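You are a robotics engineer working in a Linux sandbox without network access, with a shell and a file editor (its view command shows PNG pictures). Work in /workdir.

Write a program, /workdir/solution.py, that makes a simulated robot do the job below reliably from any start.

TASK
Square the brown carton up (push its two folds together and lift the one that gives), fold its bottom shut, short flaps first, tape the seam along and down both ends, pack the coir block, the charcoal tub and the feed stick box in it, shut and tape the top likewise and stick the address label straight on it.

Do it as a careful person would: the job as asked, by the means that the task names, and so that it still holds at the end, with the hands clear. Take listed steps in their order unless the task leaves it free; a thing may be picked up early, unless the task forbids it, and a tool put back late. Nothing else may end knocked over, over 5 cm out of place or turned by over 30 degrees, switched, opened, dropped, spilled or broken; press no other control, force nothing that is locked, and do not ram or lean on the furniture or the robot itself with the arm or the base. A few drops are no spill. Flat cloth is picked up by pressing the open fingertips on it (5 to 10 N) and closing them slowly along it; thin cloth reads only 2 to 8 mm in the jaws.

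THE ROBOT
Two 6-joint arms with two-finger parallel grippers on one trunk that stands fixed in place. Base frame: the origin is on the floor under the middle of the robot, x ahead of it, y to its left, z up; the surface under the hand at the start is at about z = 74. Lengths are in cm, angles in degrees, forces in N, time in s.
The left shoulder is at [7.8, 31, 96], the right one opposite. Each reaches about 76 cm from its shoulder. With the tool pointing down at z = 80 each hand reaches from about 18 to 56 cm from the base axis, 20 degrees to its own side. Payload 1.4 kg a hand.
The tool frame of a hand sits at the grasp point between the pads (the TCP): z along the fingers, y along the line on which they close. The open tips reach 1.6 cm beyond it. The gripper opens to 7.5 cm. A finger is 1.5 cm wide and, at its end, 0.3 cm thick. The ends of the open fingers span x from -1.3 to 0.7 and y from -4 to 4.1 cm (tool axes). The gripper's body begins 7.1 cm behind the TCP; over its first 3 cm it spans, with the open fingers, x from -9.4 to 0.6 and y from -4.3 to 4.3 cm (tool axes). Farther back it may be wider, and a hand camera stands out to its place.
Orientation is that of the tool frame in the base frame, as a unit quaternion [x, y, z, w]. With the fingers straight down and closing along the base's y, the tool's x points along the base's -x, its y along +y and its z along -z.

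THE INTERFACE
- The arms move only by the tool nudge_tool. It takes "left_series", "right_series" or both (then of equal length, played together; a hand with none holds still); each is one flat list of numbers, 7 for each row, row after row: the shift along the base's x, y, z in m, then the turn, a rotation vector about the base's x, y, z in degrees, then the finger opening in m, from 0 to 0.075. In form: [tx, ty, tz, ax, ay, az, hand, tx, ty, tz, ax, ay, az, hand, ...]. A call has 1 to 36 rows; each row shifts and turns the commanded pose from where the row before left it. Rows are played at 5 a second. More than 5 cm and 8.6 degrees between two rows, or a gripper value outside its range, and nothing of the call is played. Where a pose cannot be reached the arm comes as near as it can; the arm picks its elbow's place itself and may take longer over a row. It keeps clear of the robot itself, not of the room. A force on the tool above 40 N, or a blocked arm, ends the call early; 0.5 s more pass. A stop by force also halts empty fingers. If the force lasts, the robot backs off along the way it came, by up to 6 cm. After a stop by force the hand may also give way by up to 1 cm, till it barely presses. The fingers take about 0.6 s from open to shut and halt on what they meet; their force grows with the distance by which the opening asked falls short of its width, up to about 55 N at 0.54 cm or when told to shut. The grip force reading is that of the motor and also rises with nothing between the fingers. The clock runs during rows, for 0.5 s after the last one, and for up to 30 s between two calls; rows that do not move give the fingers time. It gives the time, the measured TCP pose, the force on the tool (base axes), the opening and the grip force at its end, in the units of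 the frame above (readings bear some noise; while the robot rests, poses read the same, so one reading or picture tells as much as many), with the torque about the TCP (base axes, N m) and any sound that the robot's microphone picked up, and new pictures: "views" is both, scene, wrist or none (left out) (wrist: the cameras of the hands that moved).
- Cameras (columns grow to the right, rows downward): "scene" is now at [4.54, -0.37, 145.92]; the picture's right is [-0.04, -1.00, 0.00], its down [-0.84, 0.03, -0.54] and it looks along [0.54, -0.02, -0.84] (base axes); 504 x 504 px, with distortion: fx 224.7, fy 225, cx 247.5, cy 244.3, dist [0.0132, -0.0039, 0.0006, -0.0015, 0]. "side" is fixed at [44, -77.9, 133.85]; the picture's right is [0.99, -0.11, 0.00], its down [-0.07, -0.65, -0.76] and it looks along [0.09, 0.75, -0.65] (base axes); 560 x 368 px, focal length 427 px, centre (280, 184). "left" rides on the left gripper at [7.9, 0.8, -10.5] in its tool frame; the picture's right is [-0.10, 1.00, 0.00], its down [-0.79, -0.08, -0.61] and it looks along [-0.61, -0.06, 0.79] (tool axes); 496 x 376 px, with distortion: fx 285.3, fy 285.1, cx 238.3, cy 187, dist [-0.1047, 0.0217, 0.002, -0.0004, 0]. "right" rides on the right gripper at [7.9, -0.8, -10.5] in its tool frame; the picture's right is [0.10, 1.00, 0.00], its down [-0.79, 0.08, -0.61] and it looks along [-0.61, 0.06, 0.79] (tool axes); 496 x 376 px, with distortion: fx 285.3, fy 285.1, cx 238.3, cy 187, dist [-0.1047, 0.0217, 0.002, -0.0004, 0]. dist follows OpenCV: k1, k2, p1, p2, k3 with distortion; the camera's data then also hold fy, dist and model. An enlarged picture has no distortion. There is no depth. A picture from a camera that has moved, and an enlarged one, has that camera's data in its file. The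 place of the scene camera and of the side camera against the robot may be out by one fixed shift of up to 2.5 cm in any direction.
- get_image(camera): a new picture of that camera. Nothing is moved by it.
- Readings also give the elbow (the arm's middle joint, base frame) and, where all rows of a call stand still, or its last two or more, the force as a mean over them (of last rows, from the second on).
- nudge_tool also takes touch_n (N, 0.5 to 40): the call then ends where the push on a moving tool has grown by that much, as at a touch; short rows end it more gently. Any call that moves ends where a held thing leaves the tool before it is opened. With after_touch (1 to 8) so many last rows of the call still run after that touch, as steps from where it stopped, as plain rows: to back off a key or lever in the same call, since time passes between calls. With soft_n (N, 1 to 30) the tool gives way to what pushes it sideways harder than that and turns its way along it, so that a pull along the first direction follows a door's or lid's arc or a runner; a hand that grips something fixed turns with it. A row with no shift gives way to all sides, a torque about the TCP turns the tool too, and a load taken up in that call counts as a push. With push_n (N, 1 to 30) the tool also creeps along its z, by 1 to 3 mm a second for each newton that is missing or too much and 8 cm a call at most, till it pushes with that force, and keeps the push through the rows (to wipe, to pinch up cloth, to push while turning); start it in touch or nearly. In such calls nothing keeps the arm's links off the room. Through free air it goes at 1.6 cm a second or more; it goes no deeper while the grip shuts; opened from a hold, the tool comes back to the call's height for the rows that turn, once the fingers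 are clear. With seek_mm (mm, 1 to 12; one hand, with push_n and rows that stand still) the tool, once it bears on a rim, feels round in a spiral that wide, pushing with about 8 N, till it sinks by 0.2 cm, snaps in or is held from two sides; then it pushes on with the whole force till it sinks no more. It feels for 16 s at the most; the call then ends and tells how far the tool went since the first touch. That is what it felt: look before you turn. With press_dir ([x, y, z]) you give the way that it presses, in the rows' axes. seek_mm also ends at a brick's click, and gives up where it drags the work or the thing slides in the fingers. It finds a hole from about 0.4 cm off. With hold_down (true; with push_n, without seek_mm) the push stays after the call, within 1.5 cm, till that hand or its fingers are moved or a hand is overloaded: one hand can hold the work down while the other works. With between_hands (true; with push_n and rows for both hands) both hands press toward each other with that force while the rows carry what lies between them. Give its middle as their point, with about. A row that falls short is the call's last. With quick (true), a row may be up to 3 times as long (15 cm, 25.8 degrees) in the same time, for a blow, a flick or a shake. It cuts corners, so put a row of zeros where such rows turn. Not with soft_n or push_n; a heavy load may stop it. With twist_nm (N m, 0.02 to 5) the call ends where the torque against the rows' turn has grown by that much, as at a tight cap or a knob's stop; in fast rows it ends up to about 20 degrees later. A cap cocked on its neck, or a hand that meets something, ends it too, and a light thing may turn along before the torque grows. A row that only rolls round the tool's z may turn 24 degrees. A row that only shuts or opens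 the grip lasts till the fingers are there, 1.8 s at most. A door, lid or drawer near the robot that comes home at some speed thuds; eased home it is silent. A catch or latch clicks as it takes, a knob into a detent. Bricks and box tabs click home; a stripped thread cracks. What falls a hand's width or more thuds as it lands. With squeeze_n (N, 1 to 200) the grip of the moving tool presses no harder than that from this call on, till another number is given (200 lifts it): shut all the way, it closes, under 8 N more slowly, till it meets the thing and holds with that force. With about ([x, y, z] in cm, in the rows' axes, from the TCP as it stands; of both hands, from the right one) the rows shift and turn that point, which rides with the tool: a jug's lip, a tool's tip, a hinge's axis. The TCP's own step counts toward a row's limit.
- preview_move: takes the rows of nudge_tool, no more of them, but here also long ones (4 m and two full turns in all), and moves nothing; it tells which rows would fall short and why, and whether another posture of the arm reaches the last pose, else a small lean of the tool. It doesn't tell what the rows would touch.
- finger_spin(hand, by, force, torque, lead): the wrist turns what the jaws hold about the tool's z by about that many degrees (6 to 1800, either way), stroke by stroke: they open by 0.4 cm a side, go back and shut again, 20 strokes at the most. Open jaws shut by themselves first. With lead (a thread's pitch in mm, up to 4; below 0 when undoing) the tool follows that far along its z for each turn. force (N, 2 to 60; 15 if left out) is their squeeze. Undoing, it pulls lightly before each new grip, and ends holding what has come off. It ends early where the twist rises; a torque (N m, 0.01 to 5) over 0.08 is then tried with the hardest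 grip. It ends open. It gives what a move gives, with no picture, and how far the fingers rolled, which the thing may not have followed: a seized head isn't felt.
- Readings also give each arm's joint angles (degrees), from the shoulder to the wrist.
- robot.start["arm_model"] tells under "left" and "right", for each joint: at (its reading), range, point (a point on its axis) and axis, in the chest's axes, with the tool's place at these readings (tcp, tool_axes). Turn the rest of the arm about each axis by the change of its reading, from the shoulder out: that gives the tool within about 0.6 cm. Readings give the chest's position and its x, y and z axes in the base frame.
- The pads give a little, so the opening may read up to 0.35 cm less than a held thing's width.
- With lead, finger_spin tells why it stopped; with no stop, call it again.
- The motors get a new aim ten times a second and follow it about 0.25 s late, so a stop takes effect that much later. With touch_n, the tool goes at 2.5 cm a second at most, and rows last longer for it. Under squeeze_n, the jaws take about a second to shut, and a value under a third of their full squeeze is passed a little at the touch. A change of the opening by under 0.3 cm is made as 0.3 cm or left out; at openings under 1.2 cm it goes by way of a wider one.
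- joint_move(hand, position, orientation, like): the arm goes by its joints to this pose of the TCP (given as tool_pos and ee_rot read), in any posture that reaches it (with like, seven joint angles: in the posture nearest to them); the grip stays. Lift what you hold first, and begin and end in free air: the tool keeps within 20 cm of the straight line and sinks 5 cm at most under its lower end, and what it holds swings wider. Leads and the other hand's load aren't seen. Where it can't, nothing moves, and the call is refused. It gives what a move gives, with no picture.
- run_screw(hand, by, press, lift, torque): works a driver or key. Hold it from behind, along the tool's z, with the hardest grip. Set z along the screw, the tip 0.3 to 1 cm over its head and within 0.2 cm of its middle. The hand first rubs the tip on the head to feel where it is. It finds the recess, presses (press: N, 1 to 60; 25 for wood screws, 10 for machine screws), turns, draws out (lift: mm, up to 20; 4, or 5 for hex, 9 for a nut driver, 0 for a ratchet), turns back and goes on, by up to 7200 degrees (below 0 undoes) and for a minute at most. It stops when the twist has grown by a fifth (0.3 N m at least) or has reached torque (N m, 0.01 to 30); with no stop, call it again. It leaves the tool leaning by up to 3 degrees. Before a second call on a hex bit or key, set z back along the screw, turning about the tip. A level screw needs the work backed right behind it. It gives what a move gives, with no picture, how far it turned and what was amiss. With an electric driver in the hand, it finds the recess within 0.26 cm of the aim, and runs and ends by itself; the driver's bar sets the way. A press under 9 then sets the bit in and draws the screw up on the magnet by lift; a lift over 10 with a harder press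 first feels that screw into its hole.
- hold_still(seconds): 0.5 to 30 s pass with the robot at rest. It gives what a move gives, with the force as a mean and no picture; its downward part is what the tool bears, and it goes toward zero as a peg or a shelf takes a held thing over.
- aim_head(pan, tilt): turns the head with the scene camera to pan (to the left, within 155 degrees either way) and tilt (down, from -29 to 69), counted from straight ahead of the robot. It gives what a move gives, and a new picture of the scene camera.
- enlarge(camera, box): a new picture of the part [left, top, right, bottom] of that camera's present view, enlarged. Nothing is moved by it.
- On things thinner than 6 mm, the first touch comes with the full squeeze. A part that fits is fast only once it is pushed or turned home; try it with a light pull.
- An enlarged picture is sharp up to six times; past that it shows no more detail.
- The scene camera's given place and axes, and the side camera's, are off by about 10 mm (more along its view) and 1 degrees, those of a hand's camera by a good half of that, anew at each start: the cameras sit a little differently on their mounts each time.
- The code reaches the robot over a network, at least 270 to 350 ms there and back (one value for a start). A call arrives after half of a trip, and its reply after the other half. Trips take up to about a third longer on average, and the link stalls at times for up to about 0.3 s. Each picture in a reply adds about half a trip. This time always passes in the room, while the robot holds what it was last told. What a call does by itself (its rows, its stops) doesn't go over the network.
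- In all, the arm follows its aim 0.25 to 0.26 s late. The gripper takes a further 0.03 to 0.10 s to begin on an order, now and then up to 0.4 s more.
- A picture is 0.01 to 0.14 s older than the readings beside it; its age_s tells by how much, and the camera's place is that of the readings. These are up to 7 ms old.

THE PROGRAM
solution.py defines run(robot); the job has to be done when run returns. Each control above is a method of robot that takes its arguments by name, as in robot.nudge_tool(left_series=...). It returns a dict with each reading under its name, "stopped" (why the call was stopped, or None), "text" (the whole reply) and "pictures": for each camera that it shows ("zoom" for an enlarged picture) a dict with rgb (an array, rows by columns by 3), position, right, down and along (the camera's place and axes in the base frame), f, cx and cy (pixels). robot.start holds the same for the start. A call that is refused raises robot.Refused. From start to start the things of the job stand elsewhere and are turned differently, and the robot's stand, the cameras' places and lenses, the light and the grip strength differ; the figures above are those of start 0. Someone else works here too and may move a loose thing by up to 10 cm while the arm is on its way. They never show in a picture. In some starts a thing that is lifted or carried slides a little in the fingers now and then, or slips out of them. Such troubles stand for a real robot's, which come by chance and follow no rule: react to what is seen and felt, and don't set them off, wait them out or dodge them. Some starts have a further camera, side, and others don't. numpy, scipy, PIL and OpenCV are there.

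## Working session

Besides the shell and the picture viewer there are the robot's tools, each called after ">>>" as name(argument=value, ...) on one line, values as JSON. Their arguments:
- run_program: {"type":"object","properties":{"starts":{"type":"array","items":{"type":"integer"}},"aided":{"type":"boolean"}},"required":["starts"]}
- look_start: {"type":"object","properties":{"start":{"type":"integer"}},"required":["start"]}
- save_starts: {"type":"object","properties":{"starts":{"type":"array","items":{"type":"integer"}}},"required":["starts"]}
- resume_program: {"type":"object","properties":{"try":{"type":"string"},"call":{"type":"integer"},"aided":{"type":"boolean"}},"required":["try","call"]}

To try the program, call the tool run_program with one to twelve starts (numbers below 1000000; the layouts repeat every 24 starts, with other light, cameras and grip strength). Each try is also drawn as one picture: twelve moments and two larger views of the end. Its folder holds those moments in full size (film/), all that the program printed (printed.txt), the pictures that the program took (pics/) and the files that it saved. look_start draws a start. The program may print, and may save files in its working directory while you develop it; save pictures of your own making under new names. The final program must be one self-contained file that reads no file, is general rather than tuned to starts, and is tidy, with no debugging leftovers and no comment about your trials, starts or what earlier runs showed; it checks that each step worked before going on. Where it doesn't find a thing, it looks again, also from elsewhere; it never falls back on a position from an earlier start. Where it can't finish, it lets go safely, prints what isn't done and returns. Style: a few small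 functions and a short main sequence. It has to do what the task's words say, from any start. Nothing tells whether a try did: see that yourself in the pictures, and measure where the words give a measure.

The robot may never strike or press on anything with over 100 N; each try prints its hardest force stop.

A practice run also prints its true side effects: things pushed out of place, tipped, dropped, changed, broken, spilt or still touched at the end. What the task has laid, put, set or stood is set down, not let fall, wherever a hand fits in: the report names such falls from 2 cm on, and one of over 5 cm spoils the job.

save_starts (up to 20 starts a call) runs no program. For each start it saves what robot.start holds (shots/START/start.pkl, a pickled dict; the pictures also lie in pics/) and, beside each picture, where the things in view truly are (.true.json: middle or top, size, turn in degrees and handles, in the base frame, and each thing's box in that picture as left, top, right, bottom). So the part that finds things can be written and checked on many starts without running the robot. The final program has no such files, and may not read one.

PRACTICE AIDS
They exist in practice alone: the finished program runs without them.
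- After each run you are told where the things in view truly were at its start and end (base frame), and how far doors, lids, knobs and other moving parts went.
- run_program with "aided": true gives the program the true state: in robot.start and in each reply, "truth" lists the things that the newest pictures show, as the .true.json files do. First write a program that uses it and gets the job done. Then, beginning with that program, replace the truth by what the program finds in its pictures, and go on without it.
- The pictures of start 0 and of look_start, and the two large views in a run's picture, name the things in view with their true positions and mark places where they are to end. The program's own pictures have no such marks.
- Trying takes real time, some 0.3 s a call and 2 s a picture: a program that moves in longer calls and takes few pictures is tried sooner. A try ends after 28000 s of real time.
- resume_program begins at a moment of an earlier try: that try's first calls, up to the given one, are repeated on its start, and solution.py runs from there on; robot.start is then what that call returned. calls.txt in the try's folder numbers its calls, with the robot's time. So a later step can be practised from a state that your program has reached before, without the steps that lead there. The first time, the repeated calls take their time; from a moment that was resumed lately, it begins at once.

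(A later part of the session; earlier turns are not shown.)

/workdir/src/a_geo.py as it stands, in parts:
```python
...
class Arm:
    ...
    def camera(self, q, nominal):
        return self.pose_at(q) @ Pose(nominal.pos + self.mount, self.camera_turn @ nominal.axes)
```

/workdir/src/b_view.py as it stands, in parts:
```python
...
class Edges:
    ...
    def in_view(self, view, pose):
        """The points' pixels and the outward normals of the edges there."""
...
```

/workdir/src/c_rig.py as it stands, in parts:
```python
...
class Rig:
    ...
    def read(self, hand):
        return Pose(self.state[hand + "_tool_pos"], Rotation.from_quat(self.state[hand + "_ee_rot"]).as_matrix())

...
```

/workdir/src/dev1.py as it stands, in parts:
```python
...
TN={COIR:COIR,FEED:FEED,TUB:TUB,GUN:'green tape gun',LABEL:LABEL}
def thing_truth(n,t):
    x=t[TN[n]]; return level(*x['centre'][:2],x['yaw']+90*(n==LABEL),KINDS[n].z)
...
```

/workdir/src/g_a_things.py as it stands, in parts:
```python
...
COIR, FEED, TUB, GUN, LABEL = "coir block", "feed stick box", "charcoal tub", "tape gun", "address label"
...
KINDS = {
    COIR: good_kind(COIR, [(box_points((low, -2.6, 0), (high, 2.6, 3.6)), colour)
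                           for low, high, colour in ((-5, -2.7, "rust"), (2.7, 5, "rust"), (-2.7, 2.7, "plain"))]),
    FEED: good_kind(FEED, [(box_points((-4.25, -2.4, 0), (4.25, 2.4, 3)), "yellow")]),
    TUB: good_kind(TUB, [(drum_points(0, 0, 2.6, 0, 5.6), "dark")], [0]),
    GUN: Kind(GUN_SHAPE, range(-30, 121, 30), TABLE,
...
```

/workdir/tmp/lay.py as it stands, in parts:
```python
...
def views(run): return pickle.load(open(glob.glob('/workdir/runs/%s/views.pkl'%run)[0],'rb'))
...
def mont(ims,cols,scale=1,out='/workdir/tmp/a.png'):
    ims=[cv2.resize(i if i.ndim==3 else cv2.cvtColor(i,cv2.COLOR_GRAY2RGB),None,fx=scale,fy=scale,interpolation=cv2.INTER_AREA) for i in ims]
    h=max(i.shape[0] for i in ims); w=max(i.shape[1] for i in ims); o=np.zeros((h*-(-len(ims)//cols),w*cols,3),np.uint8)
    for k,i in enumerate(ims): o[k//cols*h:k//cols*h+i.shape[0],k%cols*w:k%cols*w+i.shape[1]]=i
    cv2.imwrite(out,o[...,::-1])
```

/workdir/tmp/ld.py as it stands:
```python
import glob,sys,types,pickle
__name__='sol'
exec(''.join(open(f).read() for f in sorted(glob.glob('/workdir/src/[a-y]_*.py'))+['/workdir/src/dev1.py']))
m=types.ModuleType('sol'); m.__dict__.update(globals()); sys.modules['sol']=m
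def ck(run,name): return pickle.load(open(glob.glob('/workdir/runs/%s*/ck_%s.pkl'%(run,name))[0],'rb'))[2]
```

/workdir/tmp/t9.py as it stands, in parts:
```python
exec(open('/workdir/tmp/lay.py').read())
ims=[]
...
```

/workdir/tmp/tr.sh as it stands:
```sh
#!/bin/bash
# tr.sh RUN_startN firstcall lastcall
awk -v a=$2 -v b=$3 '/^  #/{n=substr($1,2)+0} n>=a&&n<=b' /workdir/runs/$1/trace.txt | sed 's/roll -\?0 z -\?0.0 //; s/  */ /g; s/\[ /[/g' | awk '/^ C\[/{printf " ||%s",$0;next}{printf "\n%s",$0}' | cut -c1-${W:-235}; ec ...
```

```bash
cd /workdir && for d in runs/07[1-9]_* runs/08[0-6]_*; do [ -f $d/log.txt ] || continue; grep -B1 "^-- 7 " $d/log.txt | head -1 | grep -o "rb=[0-9]* .*q0" | sed "s|^|$(basename $d) |"; done | awk '{printf "%s; ", $0}'; echo; W=220 tmp/tr.sh 086_start46 440 456; cat src/j_flaps.py
```

```text
073_start0 rb=92 bt=2 lt=2 rt=-13 q0; 073_start3 rb=83 bt=2 ft=7 lt=3 rt=9 q0; 073_start4 rb=90 lt=4 q0; 073_start5 rb=92 ft=7 rt=11 q0; 073_start7 rb=80 bt=-9 ft=-2 lt=8 rt=5 q0; 074_start10 rb=90 bt=4 lt=3 q0; 074_start12 rb=90 bt=3 lt=-3 q0; 074_start13 rb=90 bt=3 q0; 074_start14 rb=90 lt=2 q0; 074_start15 rb=90 q0; 074_start9 rb=90 lt=-2 rt=-2 q0; 082_start0 rb=90 q0; 082_start1 rb=90 bt=2 lt=2 rt=-2 q0; 082_start2 rb=90 lt=-2 q0; 082_start3 rb=90 bt=3 lt=-3 q0; 082_start4 rb=90 lt=2 q0; 082_start5 rb=90 q0; 082_start7 rb=90 lt=2 q0; 084_start10 rb=90 bt=3 lt=3 q0; 084_start11 rb=90 bt=2 q0; 084_start12 rb=90 bt=2 lt=-3 q0; 084_start13 rb=90 bt=3 lt=2 q0; 084_start14 rb=90 bt=2 lt=3 q0; 084_start15 rb=90 bt=3 q0; 084_start17 rb=90 rt=-2 q0; 084_start18 rb=90 lt=2 rt=-2 q0; 084_start9 rb=90 lt=-2 q0; 086_start28 rb=90 q0; 086_start31 rb=90 lt=2 rt=-2 q0; 086_start46 rb=90 lt=22 rt=2 q0; 

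 #440 t1466 pick_up:1156 _mv2. R tip[35.7 -1.8 79.9] lag[-0. -0.5 -0.4] F[0. 0. -3.] w4.74 || C[45.9 -20.8 21.1 270. ] ang 87 bb=90 fb=90 lb=90 rb=90 lt=22 | feed in hand [-0.3 -0.1 1.7]
 > pack the feed stick box 0 room 1.0 0s
 #441 t1472 pack:2249 trav. R tip[47.5 -24.4 95.2] lag[-0. -0.5 -0.3] F[-2. 0. 1.] w4.74 || C[46. -20.8 21. 270. ] ang 87 bb=90 fb=90 rb=90 lt=22 | feed in hand [-0.3 -0.1 1.7]
 #443 t1479 pack:2251 feel. R tip[47.5 -24.6 85.3] lag[0. 0. 0.] F[-0. -2. 4.] w4.71 || C[45.8 -20.6 20.6 269.9] roll -3 z -0.0 ang 87 bb=90 fb=90 lb=90 rb=90 lt=31 | feed in hand [-0.2 -0.1 1.7]
 !! #443 pack:2251 feel. ["stopped in row 12 (right hand): the force on the tool changed by as much as was asked; the commanded pose now lies on the row's line, as far along as the tool got"]
 #444 t1481 pack:2251 feel. R tip[47.3 -24.7 85.2] lag[0. 0. 0.] F[0. -2. 5.] w4.69 || C[45.5 -20.5 19.2 269.9] roll -3 z 0.0 ang 87 bb=90 fb=90 lb=90 rb=90 lt=32 | feed in hand [-0.2 -0.2 1.8]
 !! #444 pack:2251 feel. ["stopped in row 2 (right hand): the force on the tool changed by as much as was asked; the commanded pose now lies on the row's line, as far along as the tool got"]
 #445 t1483 pack:2251 feel. R tip[47.3 -24.6 85.1] lag[0. 0. 0.] F[-0. -3. 5.] w4.69 || C[45.4 -20.6 18.5 269.8] roll -2 z -0.0 ang 87 bb=90 fb=90 lb=90 rb=90 lt=32 | feed in hand [-0.2 -0.2 1.8]
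 !! #445 pack:2251 feel. ["stopped in row 2 (right hand): the force on the tool changed by as much as was asked; the commanded pose now lies on the row's line, as far along as the tool got"]
Trouble: the feed stick box did not go down into the carton.
 #446 t1484 back_off:2370 let_. L tip[23.2 41.1 97.9] lag[0. 0. -0.] F[0. -0. 0.] w7.50 || C[45.3 -20.4 18. 269.9] ang 87 bb=90 fb=90 lb=90 rb=90 lt=22 | feed in hand [-0.2 -0.2 1.8]
 #447 t1486 withdraw:883 _mv2. L tip[23.3 41.1 100.9] lag[-0. 0. -0.] F[-3. -2. -2.] w7.50 || C[45.3 -20.4 18. 269.9] ang 87 bb=90 fb=90 lb=90 rb=90 lt=22 | feed in hand [-0.2 -0.2 1.8]
 #448 t1487 back_off:2365 set_. R tip[47.2 -24.4 84.8] lag[-0.1 0.3 -0.3] F[-0. 0. -0.] w4.69 || C[45.3 -20.4 18. 269.9] ang 87 bb=90 fb=90 lb=90 rb=90 lt=22 | feed in hand [-0.2 -0.2 1.7]
 #449 t1490 withdraw:883 _mv2. R tip[47.2 -24.1 94.9] lag[-0.1 0.3 -0.4] F[-2. -2. -3.] w4.69 || C[45.3 -20.4 18. 269.9] ang 87 bb=90 fb=90 rb=90 lt=22 | feed in hand [-0.2 -0.2 1.7]
 #450 t1498 set_down:2139 trav. R tip[40. -0.8 100.9] lag[0.1 0.1 -0.3] F[-6. -4. -4.] w4.69 || C[45.3 -20.4 17.9 270. ] ang 87 bb=90 fb=90 lb=90 lt=22 | feed in hand [-0.4 0.3 1.9]
 #451 t1502 set_down:2139 trav. R tip[39.5 -2.4 81.1] lag[0. 0.3 -0.2] F[-6. -2. 1.] w4.69 || C[46.1 -23.3 15.1 270. ] ang 87 bb=90 fb=90 lb=90 rb=90 lt=23 | feed in hand [-0.3 0.1 1.7]
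 #452 t1505 set_down:2140 _mv2. R tip[39.4 -3.1 79. ] lag[0. 0. 0.] F[2. 2. 6.] w4.69 || C[46.1 -23.9 14.7 270. ] ang 87 bb=90 fb=90 lb=90 rb=90 lt=22 | feed in hand [-0.3 0. 1.7]
 !! #452 set_down:2140 _mv2. ['stopped in row 9 (right hand): the force on the tool passed its limit at 44 N (the readings are from after the stop); the commanded pose is now the measured one']
Trouble: a move was stopped in row 9 (right hand): the force on the tool passed its limit at 44 N (the readings are from after the stop).
 #453 t1506 withdraw:883 _mv2. L tip[23.4 41.1 100.9] lag[0. 0. 0.] F[-0. 0. -1.] w7.50 || C[46.1 -23.9 14.7 270. ] ang 87 bb=90 fb=90 lb=90 rb=90 lt=22 | feed in hand [-0.3 0.1 1.7]
 #454 t1508 back_off:2365 set_. R tip[39.4 -3. 79.1] lag[-0. 0. 0.1] F[-5. -2. 5.] w4.69 || C[46.1 -23.9 14.7 270. ] ang 87 bb=90 fb=90 lb=90 rb=90 lt=22 | feed in hand [-0.3 0.1 1.7]
 #455 t1510 withdraw:883 _mv2. R tip[41.6 -2.7 82.9] lag[0.8 0.6 -0.5] F[-6. -4. -1.] w4.69 || C[46.1 -23.9 14.7 270. ] ang 87 bb=90 fb=90 lb=90 rb=90 lt=22 | feed in hand [-0.3 0.1 1.6]
 #456 t1515 set_down:2139 trav. R tip[39.5 -2.3 81. ] lag[0.1 0.4 -0.3] F[-4. -2. -0.] w4.69 || C[46.1 -23.9 14.7 270. ] ang 87 bb=90 fb=90 lb=90 rb=90 lt=22 | feed in hand [-0.3 0.1 1.6]



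# ---------------------------------------------------------------- folding the flaps

def crease(job, flap):
    """Pinches one flap and bends it inwards as far as the hand can follow."""
    rig, space, carton = job.rig, job.space, job.carton
    long, start = flap[0] in LONG, carton.flaps[flap]
    angles = (82, 78, 74, 70) if long else (55, 50, 45, 40)
    alongs, skews = ((9.5, 8, 5, 0), range(-90, 91, 10)) if long else ((4, 2, 0, -2), range(-40, 41, 10))
    at = lambda angle: carton.changed(flaps={flap: angle})
    grip = lambda o, angle: flap_grip(at(angle), flap, 6, o[2] * np.sign(o[3]), *o[3:])
    itself, others = Boxes([carton.panels()[flap]]), job.around(carton, without=[flap])

    def rooms(o):
        for angle in np.linspace(o[1], start, 8):
            yield space.room(o[0], grip(o, angle), others, 0.3, touch=(grip(o, angle).pos, 2.5))
        yield itself.gaps(carried(grip(o, start), PALM)).min()
        yield itself.gaps(carried(drawn_back(grip(o, start), 4.5), hand_balls(SHUT))).min() + 1
        for angle, back in product((start, 0.52 * o[1]), (4.5, 2)):
            yield space.room(o[0], drawn_back(grip(o, angle), back), others, 3) + 0.5
    choice = space.best(product(SIDE, angles, alongs, skews, (1, -1)), rooms, "fold a flap",
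                        lambda o: (angles[0] - o[1]) / 20 + abs(o[3]) / 150, enough=1.5)
    hand, most = choice[:2]
    job.park(other_hand(hand))
    space.travel(hand, drawn_back(grip(choice, start), 4.5), width=3)
    confirm_carton(job)
    rig.move({hand: grip(choice, start)}, speed=1.5)
    job.pinch(hand)
    rig.move({hand: [grip(choice, angle) for angle in np.linspace(start, most, 9)[1:]]}, speed=1.2, rest=2)
    rig.move({hand: [grip(choice, angle) for angle in np.linspace(most, 0.52 * most, 4)[1:]]}, speed=1.2)
    rig.set_grip(hand, 2)
    rig.move({hand: drawn_back(grip(choice, 0.52 * most), 4.5)}, speed=1.5)
    job.expect(at(0.5 * most))
    see_carton(job)


def push_flaps(job, walls, end):
    """Both hands push two facing flaps in at once, so that the carton stays where it is."""
    rig, space, carton = job.rig, job.space, job.carton
    if walls == LONG:
        walls = sorted(LONG, key=lambda wall: -carton.wall(wall).axes[0, 2])
    aside, most, force = (0, 108, 0) if walls == SHORT else (1.3, 95, 9)
    spots = list(product((6, 5), (0, -3, 3))) if walls == SHORT else [(5.3, 0)]
    flaps = {hand: (wall, end) for hand, wall in zip(SIDE, walls)}
    at = lambda angle: carton.changed(flaps={flap: angle for flap in flaps.values()})
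    start, turns = min(carton.flaps[flap] for flap in flaps.values()), {}

    def tip(hand, angle, turn, gap=0):
        axes, (depth, across) = turn
        point = carton.flap(*flaps[hand], angle) @ vec(depth, 0, CARD + 0.25 + gap)
        return placed(point + carton.pose.axes @ vec(0, SIDE[hand] * aside, across), axes, TIP)
    for hand in ("right", "left"):
        fence = Pose(carton.middle(), carton.pose.axes) @ Pose(-Y * SIDE[hand] * 10), vec(30, 10, 15)
        keys = [(angle, job.around(at(angle), more=[fence])) for angle in np.linspace(most - 8, start - 15, 6)]
        rooms = lambda turn: (space.room(hand, tip(hand, angle, turn), boxes, SHUT,
                                         touch=(tip(hand, angle, turn) @ TIP, 4)) for angle, boxes in keys)
        turns[hand] = space.best(product(tool_turns(80, 10), spots), rooms, "push a flap in",
                                 lambda turn: 1 + turn[0][2, 2] + (abs(turn[1][1]) - turn[1][0]) / 8, 1.5, -0.2)
        spots = [turns[hand][1]]
    for hand in SIDE:
        space.travel(hand, tip(hand, start - 15, turns[hand], 0.4), width=SHUT)
    confirm_carton(job)
    push = lambda hand, angle: job.press(hand, tip(hand, angle, turns[hand]), carton.flap(*flaps[hand], angle).axes[:, 2]
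                                         * np.interp(angle, (start, most), (0, -force)))
    rig.move({hand: [push(hand, angle) for angle in np.linspace(start - 10, most, 15)] for hand in SIDE}, speed=0.8, rest=4)
    rig.move({hand: [tip(hand, angle, turns[hand]) for angle in np.linspace(most, 30, 6)] for hand in SIDE}, speed=1.5)
    job.expect(at(0.6 * most - 11))
    see_carton(job)


def overbend(job, flap):
    """Squeezes a short flap down against its own wall, so that it springs back to about level."""
    rig, space, carton = job.rig, job.space, job.carton
    up, out = carton.pose.axes[:, 0] * flap[1], carton.wall(flap[0]).axes[:, 2]
    across, depth, span, most = cross(up, out), 3.3, 5.3, 146

    def way(o):
        """Down with the outer fingertip well clear of the wall, then in until it is beside it."""
        _, tilt, lean, side, along = o
        axes = rot(across, lean) @ rot(out, tilt) @ tool_axes(-up, across * side)
        inner = TIP - Y * np.sign(axes[:, 1] @ out) * span / cos(lean) / 2
        passed = span * sin(lean) / cos(lean) - 1
        return [placed(carton.flap(*flap).pos + across * along - out * inward + up * height, axes, inner)
                for inward, height in (*zip(repeat(3.5), np.linspace(4.5, passed, 4)), (4.1, -1.6), (4.7, -depth))]
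    others = job.around(carton, without=[flap, flap[0]])
    choice = space.best(product(SIDE, range(-40, 41, 8), range(0, 26, 5), (1, -1), (-4, -2, 0, 2, 4)),
                        lambda o: (space.room(o[0], pose, others, span) for pose in way(o)[::-1]),
                        "overbend a short flap", lambda o: abs(o[1]) / 80 + o[2] / 30 + abs(o[4]) / 10, enough=1.5)
    hand, lean, poses = choice[0], choice[2], way(choice)
    job.park(other_hand(hand))
    space.travel(hand, poses[0], width=span / cos(lean))
    confirm_carton(job)
    if not rig.feel(hand, poses, 0.8, 18):
        raise Failed("the fingers did not get past the wall's edge")
    rig.set_grip(hand, ((depth * sin(180 - most) + CARD) / cos(180 - most) + CARD) / cos(lean), rest=4, squeeze_n=16)
    rig.wait(15)
    rig.set_grip(hand, span / cos(lean), squeeze_n=200)
    rig.move({hand: poses[::-1]}, speed=1.5)
    job.expect(carton.changed(flaps={flap: 90}))
    see_carton(job)


def fold_short_flaps(job, end):
    turn_to(job, 180 + 90 * end)
    flaps = [(wall, end) for wall in SHORT]
    least = lambda: min(job.carton.flaps[flap] for flap in flaps)
    for flap in flaps:
        if end == BOTTOM and job.carton.flaps[flap] < 12:
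            crease(job, flap)
    if least() < 38:
        shift_to(job, job.place, 3.5, 6)
        push_flaps(job, SHORT, end)
    for flap in flaps:
        if 38 <= job.carton.flaps[flap] < 78:
            overbend(job, flap)
    if least() < 78:
        raise Failed("a short flap stands too high")


def fold_long_flaps(job, end):
    turn_to(job, 180 + 90 * end)
    shift_to(job, job.place, 3.5, 10)
    flaps = [(wall, end) for wall in LONG]
    least = lambda: min(job.carton.flaps[flap] for flap in flaps)
    for flap in flaps:
        if job.carton.flaps[flap] < 22:
            crease(job, flap)
    if 22 <= least() < 38:
        push_flaps(job, LONG, end)
    if least() < 34:
        raise Failed("a long flap stands too high")
```

```bash
cd /workdir && for d in runs/08[2-6]_*; do [ -f $d/log.txt ] || continue; awk -v r=$(basename $d) '/> move the tape gun/{g=$7" "$8" "$9" "$10; n=0; e=""; f=1} f&&/confirm:|again/{s=$0; sub(/.*err/,"",s); sub(/.*None/," None",s); e=e s; n++; if(n==2){print g " :" e " " r; f=0}}' $d/log.txt; done | sort | awk '{k=$1" "$2" "$3" "$4} {if(c[k]++<6)print}' | head -70
```

```text
0 -5 -1 0 : [ 0.2 -0.5] -1 [ 0.2 -0.4] -0 084_start17
0 room 0.6 0s : [-0.1  0.2] 0 [-0.   0.3] 0 082_start7
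1 room 1.6 0s : [0.1 0.1] -1 [0.2 0.2] 0 082_start7
1 room 1.8 0s : [ 0.1 -0.3] 1 [0.5 0. ] 0 082_start2
1 room 1.8 0s : [ 0.4 -0. ] 0 [ 0.6 -0.2] 1 082_start4
1 room 1.8 0s : [ 0.7 -0.2] -1 [ 2.4 -0.2] -1 082_start6
1 room 1.8 0s : [-0.3 -0.4] 0 [-0.3 -0.4] 1 082_start2
1 room 1.8 0s : [0.2 0.3] -0 [0.8 0.3] -0 082_start1
1 room 1.8 0s : [0.4 0. ] 1 [ 1.  -0.1] 1 082_start5
10 -5 -1 0 : [-0.   0.1] -1 [0.  0.5] 1 084_start8
10 -5 -1 0 : [1.  0.1] -1 [1.3 0.2] -1 084_start17
10 -5 1 -15 : [ 0.3 -0.3] 0 [ 0.2 -0.5] -0 084_start18
20 -5 -1 0 : [ 0.1 -0.1] 1 [ 0.1 -0.3] 1 084_start10
20 -5 -1 0 : [ 0.3 -0.3] -1 [ 0.5 -0.3] -0 084_start13
20 -5 -1 0 : [ 0.3 -0.7] 0 [ 0.9 -0.5] 0 084_start16
20 -5 -1 0 : [ 0.4 -0.2] 0 [1.6 0.2] 1 084_start11
20 -5 -1 0 : [ 0.7 -0.3] -1 [ 2.1 -0. ] 1 084_start6
20 -5 -1 0 : [ 1.4 -0.1] -1 [2.3 0.1] -1 084_start14
30 -6.5 -1 0 : [0.6 0.1] 0 [1.4 0.1] 0 086_start31
30 -6.5 -1 0 : [1.4 0.5] -1 None 086_start28
30 -6.5 -1 0 : [1.4 0.5] -1 None 086_start28
30 -6.5 -1 0 : [1.5 0.5] -1 None 086_start28
30 -6.5 -1 0 : [1.5 0.7] -0 None 086_start28
40 -5 -1 0 : [0.5 0.3] -0 [2.1 1.8] 1 086_start31
50 -5 -1 0 : [ 0.1 -0.5] 0 None 086_start26
50 -5 -1 0 : [ 0.2 -0.3] -0 None 086_start26
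50 -5 -1 0 : [ 0.2 -0.3] 1 None 086_start26
50 -5 -1 0 : [ 0.2 -0.4] 1 None 086_start26
50 -5 -1 0 : [ 0.2 -0.4] 1 None 086_start45
50 -5 -1 0 : [ 0.2 -0.4] 1 None 086_start45
```

```bash
cd /workdir && ./m 0-16 >/dev/null; cat tmp/lay.py | head -30; cat > tmp/q.py <<'E'
exec(open('/workdir/tmp/lay.py').read())
ims=[]
for run,tag,k in (('086_start28','14 pick_up',3),('086_start26','1 pick_up',2),('084_start14','1 pick_up',2),('086_start31','14 pick_up',2)):
    V=[v for v in views(run) if v.tag.startswith(tag)][:k]
    for v in V:
        im=v.rgb.copy()
        T=thing_truth(GUN,v.truth) if TN[GUN] in v.truth else v.places[GUN]
        at,n=KINDS[GUN].rim.in_view(v,T)
        for p in at: cv2.circle(im,(int(p[0]),int(p[1])),1,(0,255,255),-1)
        cv2.putText(im,'%s %d z%.2f'%(run[-7:],v.call,v.camera.axes[2,2]),(3,14),0,.5,(255,0,0),1); ims.append(im)
mont(ims,3,.85)
E
python tmp/q.py
```

```text
exec(open('/workdir/tmp/ld.py').read())
import json
def truth(s):
    t={}
    for f in glob.glob(f'/workdir/shots/{s}/pics/*.true.json'):
        d=json.load(open(f)); d=d if isinstance(d,list) else d.get('things',d)
        for x in d: t[x['name']]=x
    return t
def start(s): return pickle.load(open(f'/workdir/shots/{s}/start.pkl','rb'))
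def views(run): return pickle.load(open(glob.glob('/workdir/runs/%s/views.pkl'%run)[0],'rb'))
def dset(s): return views('07[01]_start%d'%s)
def tagged(V,tag): return [v for v in V if v.tag==tag]
def mont(ims,cols,scale=1,out='/workdir/tmp/a.png'):
    ims=[cv2.resize(i if i.ndim==3 else cv2.cvtColor(i,cv2.COLOR_GRAY2RGB),None,fx=scale,fy=scale,interpolation=cv2.INTER_AREA) for i in ims]
    h=max(i.shape[0] for i in ims); w=max(i.shape[1] for i in ims); o=np.zeros((h*-(-len(ims)//cols),w*cols,3),np.uint8)
    for k,i in enumerate(ims): o[k//cols*h:k//cols*h+i.shape[0],k%cols*w:k%cols*w+i.shape[1]]=i
    cv2.imwrite(out,o[...,::-1])
```

View /workdir/tmp/a.png

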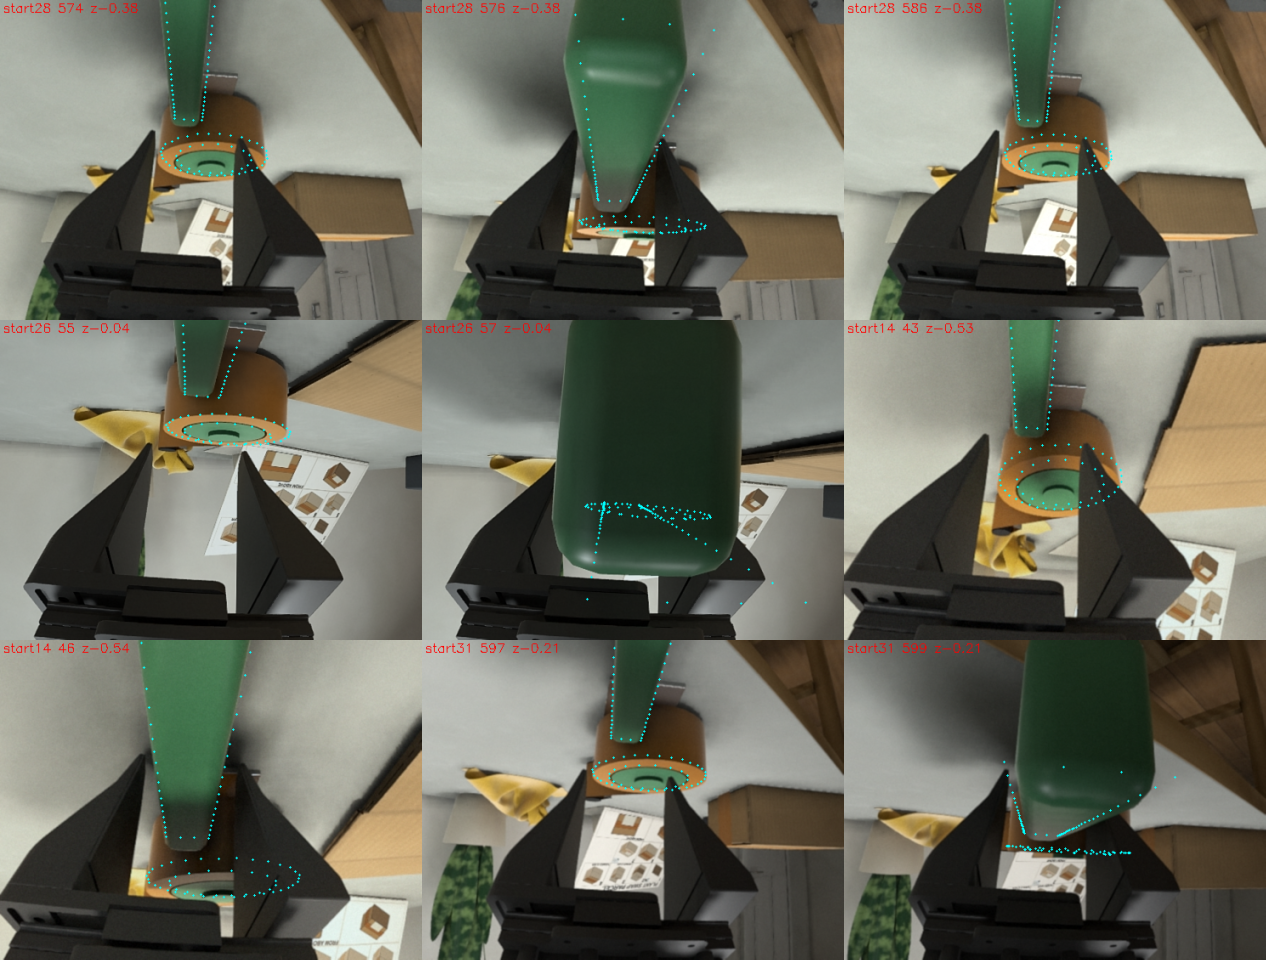

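```bash
cd /workdir && cat src/m_label.py; grep -n "look_again\|confirm(" src/*.py | grep -v dev1; sed -n '/^def see_carton/,$p' src/g_see.py
```

```text
# ---------------------------------------------------------------- the address label
# The label's frame has x along it, away from the end that sticks out of the feeder.

PEELED = "peeled label"
DROOP = np.array([(4.5 * k - 3, y, -0.7 * k * k, 1) for k in (0, 1, 2) for y in (-3, 3)])


def label_grip(pitch, side, skew):
    """The tool pose that pinches the label's near end by its faces."""
    return placed(X * (1.5 - LABEL_HALF[0]), rot(Z, skew) @ tool_axes(vec(cos(pitch), 0, -sin(pitch)), Y * side), Z * TIP[2])


def label_place(job):
    """Where the poster shows the label: along the middle of one long flap."""
    return seam_frame(job.carton, TOP) @ level(3.2, 0, -90, 0)


def way_down(place, grip):
    """The hand's poses that let the label's drooping end down on the top first, then the rest."""
    return [place @ (grip + vec(ahead, 0, height)) for ahead, height in ((1.5, 8), (1.5, 5.3), (0.7, 4), (0, 2.5), (-0.3, 0.9))]


def take_label(job):
    """The left hand draws the label off its feeder."""
    locate(job, LABEL)
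    rig, space, boxes = job.rig, job.space, job.space.boxes()
    pose = lambda o: job.places[LABEL] @ label_grip(o[0], *o[2:])
    away = lambda o: pose(o) - job.places[LABEL].axes[:, 0] * 10 + Z * 6

    def rooms(o):
        yield space.room("left", pose(o), boxes, 3, touch=(pose(o) @ TIP, 5))
        yield min(space.room("left", at, boxes, 3) for at in (drawn_back(pose(o), 5.5), away(o)))
        for at in way_down(label_place(job), label_grip(*o[1:])):
            yield space.room("left", at, boxes, 1.2, touch=(at @ TIP, 5))
    choice = space.best(product(range(0, 46, 5), (20, 24, 28), (1, -1), range(-30, 31, 10)), rooms, "take the label",
                        lambda o: (abs(o[0] - 10) + o[1] - 20 + abs(o[3])) / 30, 1.5)
    space.travel("left", drawn_back(pose(choice), 5.5), width=3, rest=2)
    confirm(job, rig.zoom(around_point(job.places[LABEL].pos, 12)), LABEL)
    rig.move({"left": [drawn_back(pose(choice), 4), pose(choice)]}, speed=1, rest=2)
    rig.set_grip("left", SHUT)
    rig.move({"left": away(choice)}, speed=0.6, rest=1)
    job.hold("left", PEELED, label_grip(*choice[1:]), DROOP)


def label_is_seen(job):
    place = label_place(job)
    view = job.rig.zoom(around_point(place.pos, 14))
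    sight = Sight(view, job.hidden(view, place.pos, False))
    pixels = view.pixels(place @ [(x, y, 0) for x in np.arange(-4, 4.1, 0.5) for y in np.arange(-2.5, 2.6, 0.5)])
    return np.median(sample(np.maximum(sight.evidence["card"], sight.evidence["rust"]), pixels)) < 0


def fingertip_on_label(job, spots, other=None):
    """A function that gives the right hand's pose on a spot of the label, turned so that it has room on all of these."""
    space, boxes, place = job.space, job.space.boxes(), label_place(job)
    pose = lambda spot, axes: touching(place @ vec(*spot, 0), axes, Z)
    rooms = lambda axes: (space.room("right", pose(spot, axes), boxes, SHUT, other, (pose(spot, axes) @ TIP, 6)) for spot in spots)
    axes = space.best(tool_turns(36, 12), rooms, "press the label on", lambda axes: 4 + 4 * axes[2, 2])
    space.travel("right", pose(spots[0], axes) + Z * 2, width=SHUT)
    lower = Z * (job.rig.touch("right", -Z, 3.5).pos - pose(spots[0], axes).pos)[2]
    return lambda spot, force, height=0: job.press("right", pose(spot, axes) + lower + Z * height, -Z * force)


def lay_label(job):
    """Lays the label on the top; the right fingertips hold it while the left ones slip out."""
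    rig, place = job.rig, label_place(job)
    if "left" not in job.held and not label_is_seen(job):
        take_label(job)
    if "left" in job.held:
        way = way_down(place, job.held["left"][1])
        job.space.travel("left", way[0], speed=3, rest=2)
        confirm_carton(job)
        job.release("left")
        rig.move({"left": way[1:]}, speed=0.6, rest=1)
        fingertip = fingertip_on_label(job, [(2, 0)], job.space.other("right"))
        rig.move({"right": fingertip((2, 0), 9)}, speed=0.6, rest=1)
        rig.set_grip("left", 1.2)
        rig.move({"left": [way[-1] + place.axes @ vec(-5, 0, 2), way[-1] + place.axes @ vec(-9, 0, 4.5)]}, speed=0.6)
        rig.move({"right": fingertip((2, 0), 0, 3)}, speed=1)
    see_carton(job)
    if not label_is_seen(job):
        raise Failed("the label is not on the carton")


def press_label(job):
    """Dabs the label down all over; wiping would drag the carton."""
    spots = list(product((0, -2.4, -4.8, 2.4, 4.8), (0, -2.9, 2.9)))
    fingertip = fingertip_on_label(job, spots)
    dabs = [fingertip(spot, *state) for spot in spots for state in ((0, 1.8), (9, 0), (9, 0), (0, 1.8))]
    job.rig.move({"right": [fingertip(spots[0], 0, 1.8)] + dabs + [dabs[-1] + Z * 2]}, speed=1.2)
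    job.park()
    if not label_is_seen(job):
        raise Failed("the label is not on the carton")
src/g_look.py:57:def look_again(job, view, kind, before):
src/g_look.py:69:def confirm(job, view, name):
src/g_look.py:72:    pose = look_again(job, view, KINDS[name], before)
src/g_look.py:83:    pose = confirm(job, rig.look(hand), name) @ pose
src/g_look.py:86:    confirm(job, rig.look(hand), name)
src/h_square.py:114:    seen = look_again(job, job.rig.zoom(around_point(flat @ FLAT_MIDDLE, 24)), FLAT, flat)
src/m_label.py:40:    confirm(job, rig.zoom(around_point(job.places[LABEL].pos, 12)), LABEL)
def see_carton(job, shut=None):
    """Parks the hands and finds how the carton stands; they stay where they are if they hold one end shut."""
    if shut is None:
        job.expect(carton_nearby(job))
        job.park()
    coarse, fine = carton_likenesses(job, 21)
    carton = fit_carton_to(coarse, fine, job.carton, job.taped | {shut})
    if fine.quality(carton) < 0.75 and shut is None:
        job.expect(max(other_guesses(job, carton_likenesses(job, 36)[0]), key=lambda guess: guess[0])[1])
        coarse, fine = carton_likenesses(job, 21)
        carton = fit_carton_to(coarse, fine, job.carton, job.taped)
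    if fine.quality(carton) < 0.55:
        raise Failed("the carton is not to be made out")
    job.seen = carton
    job.expect(carton)
```

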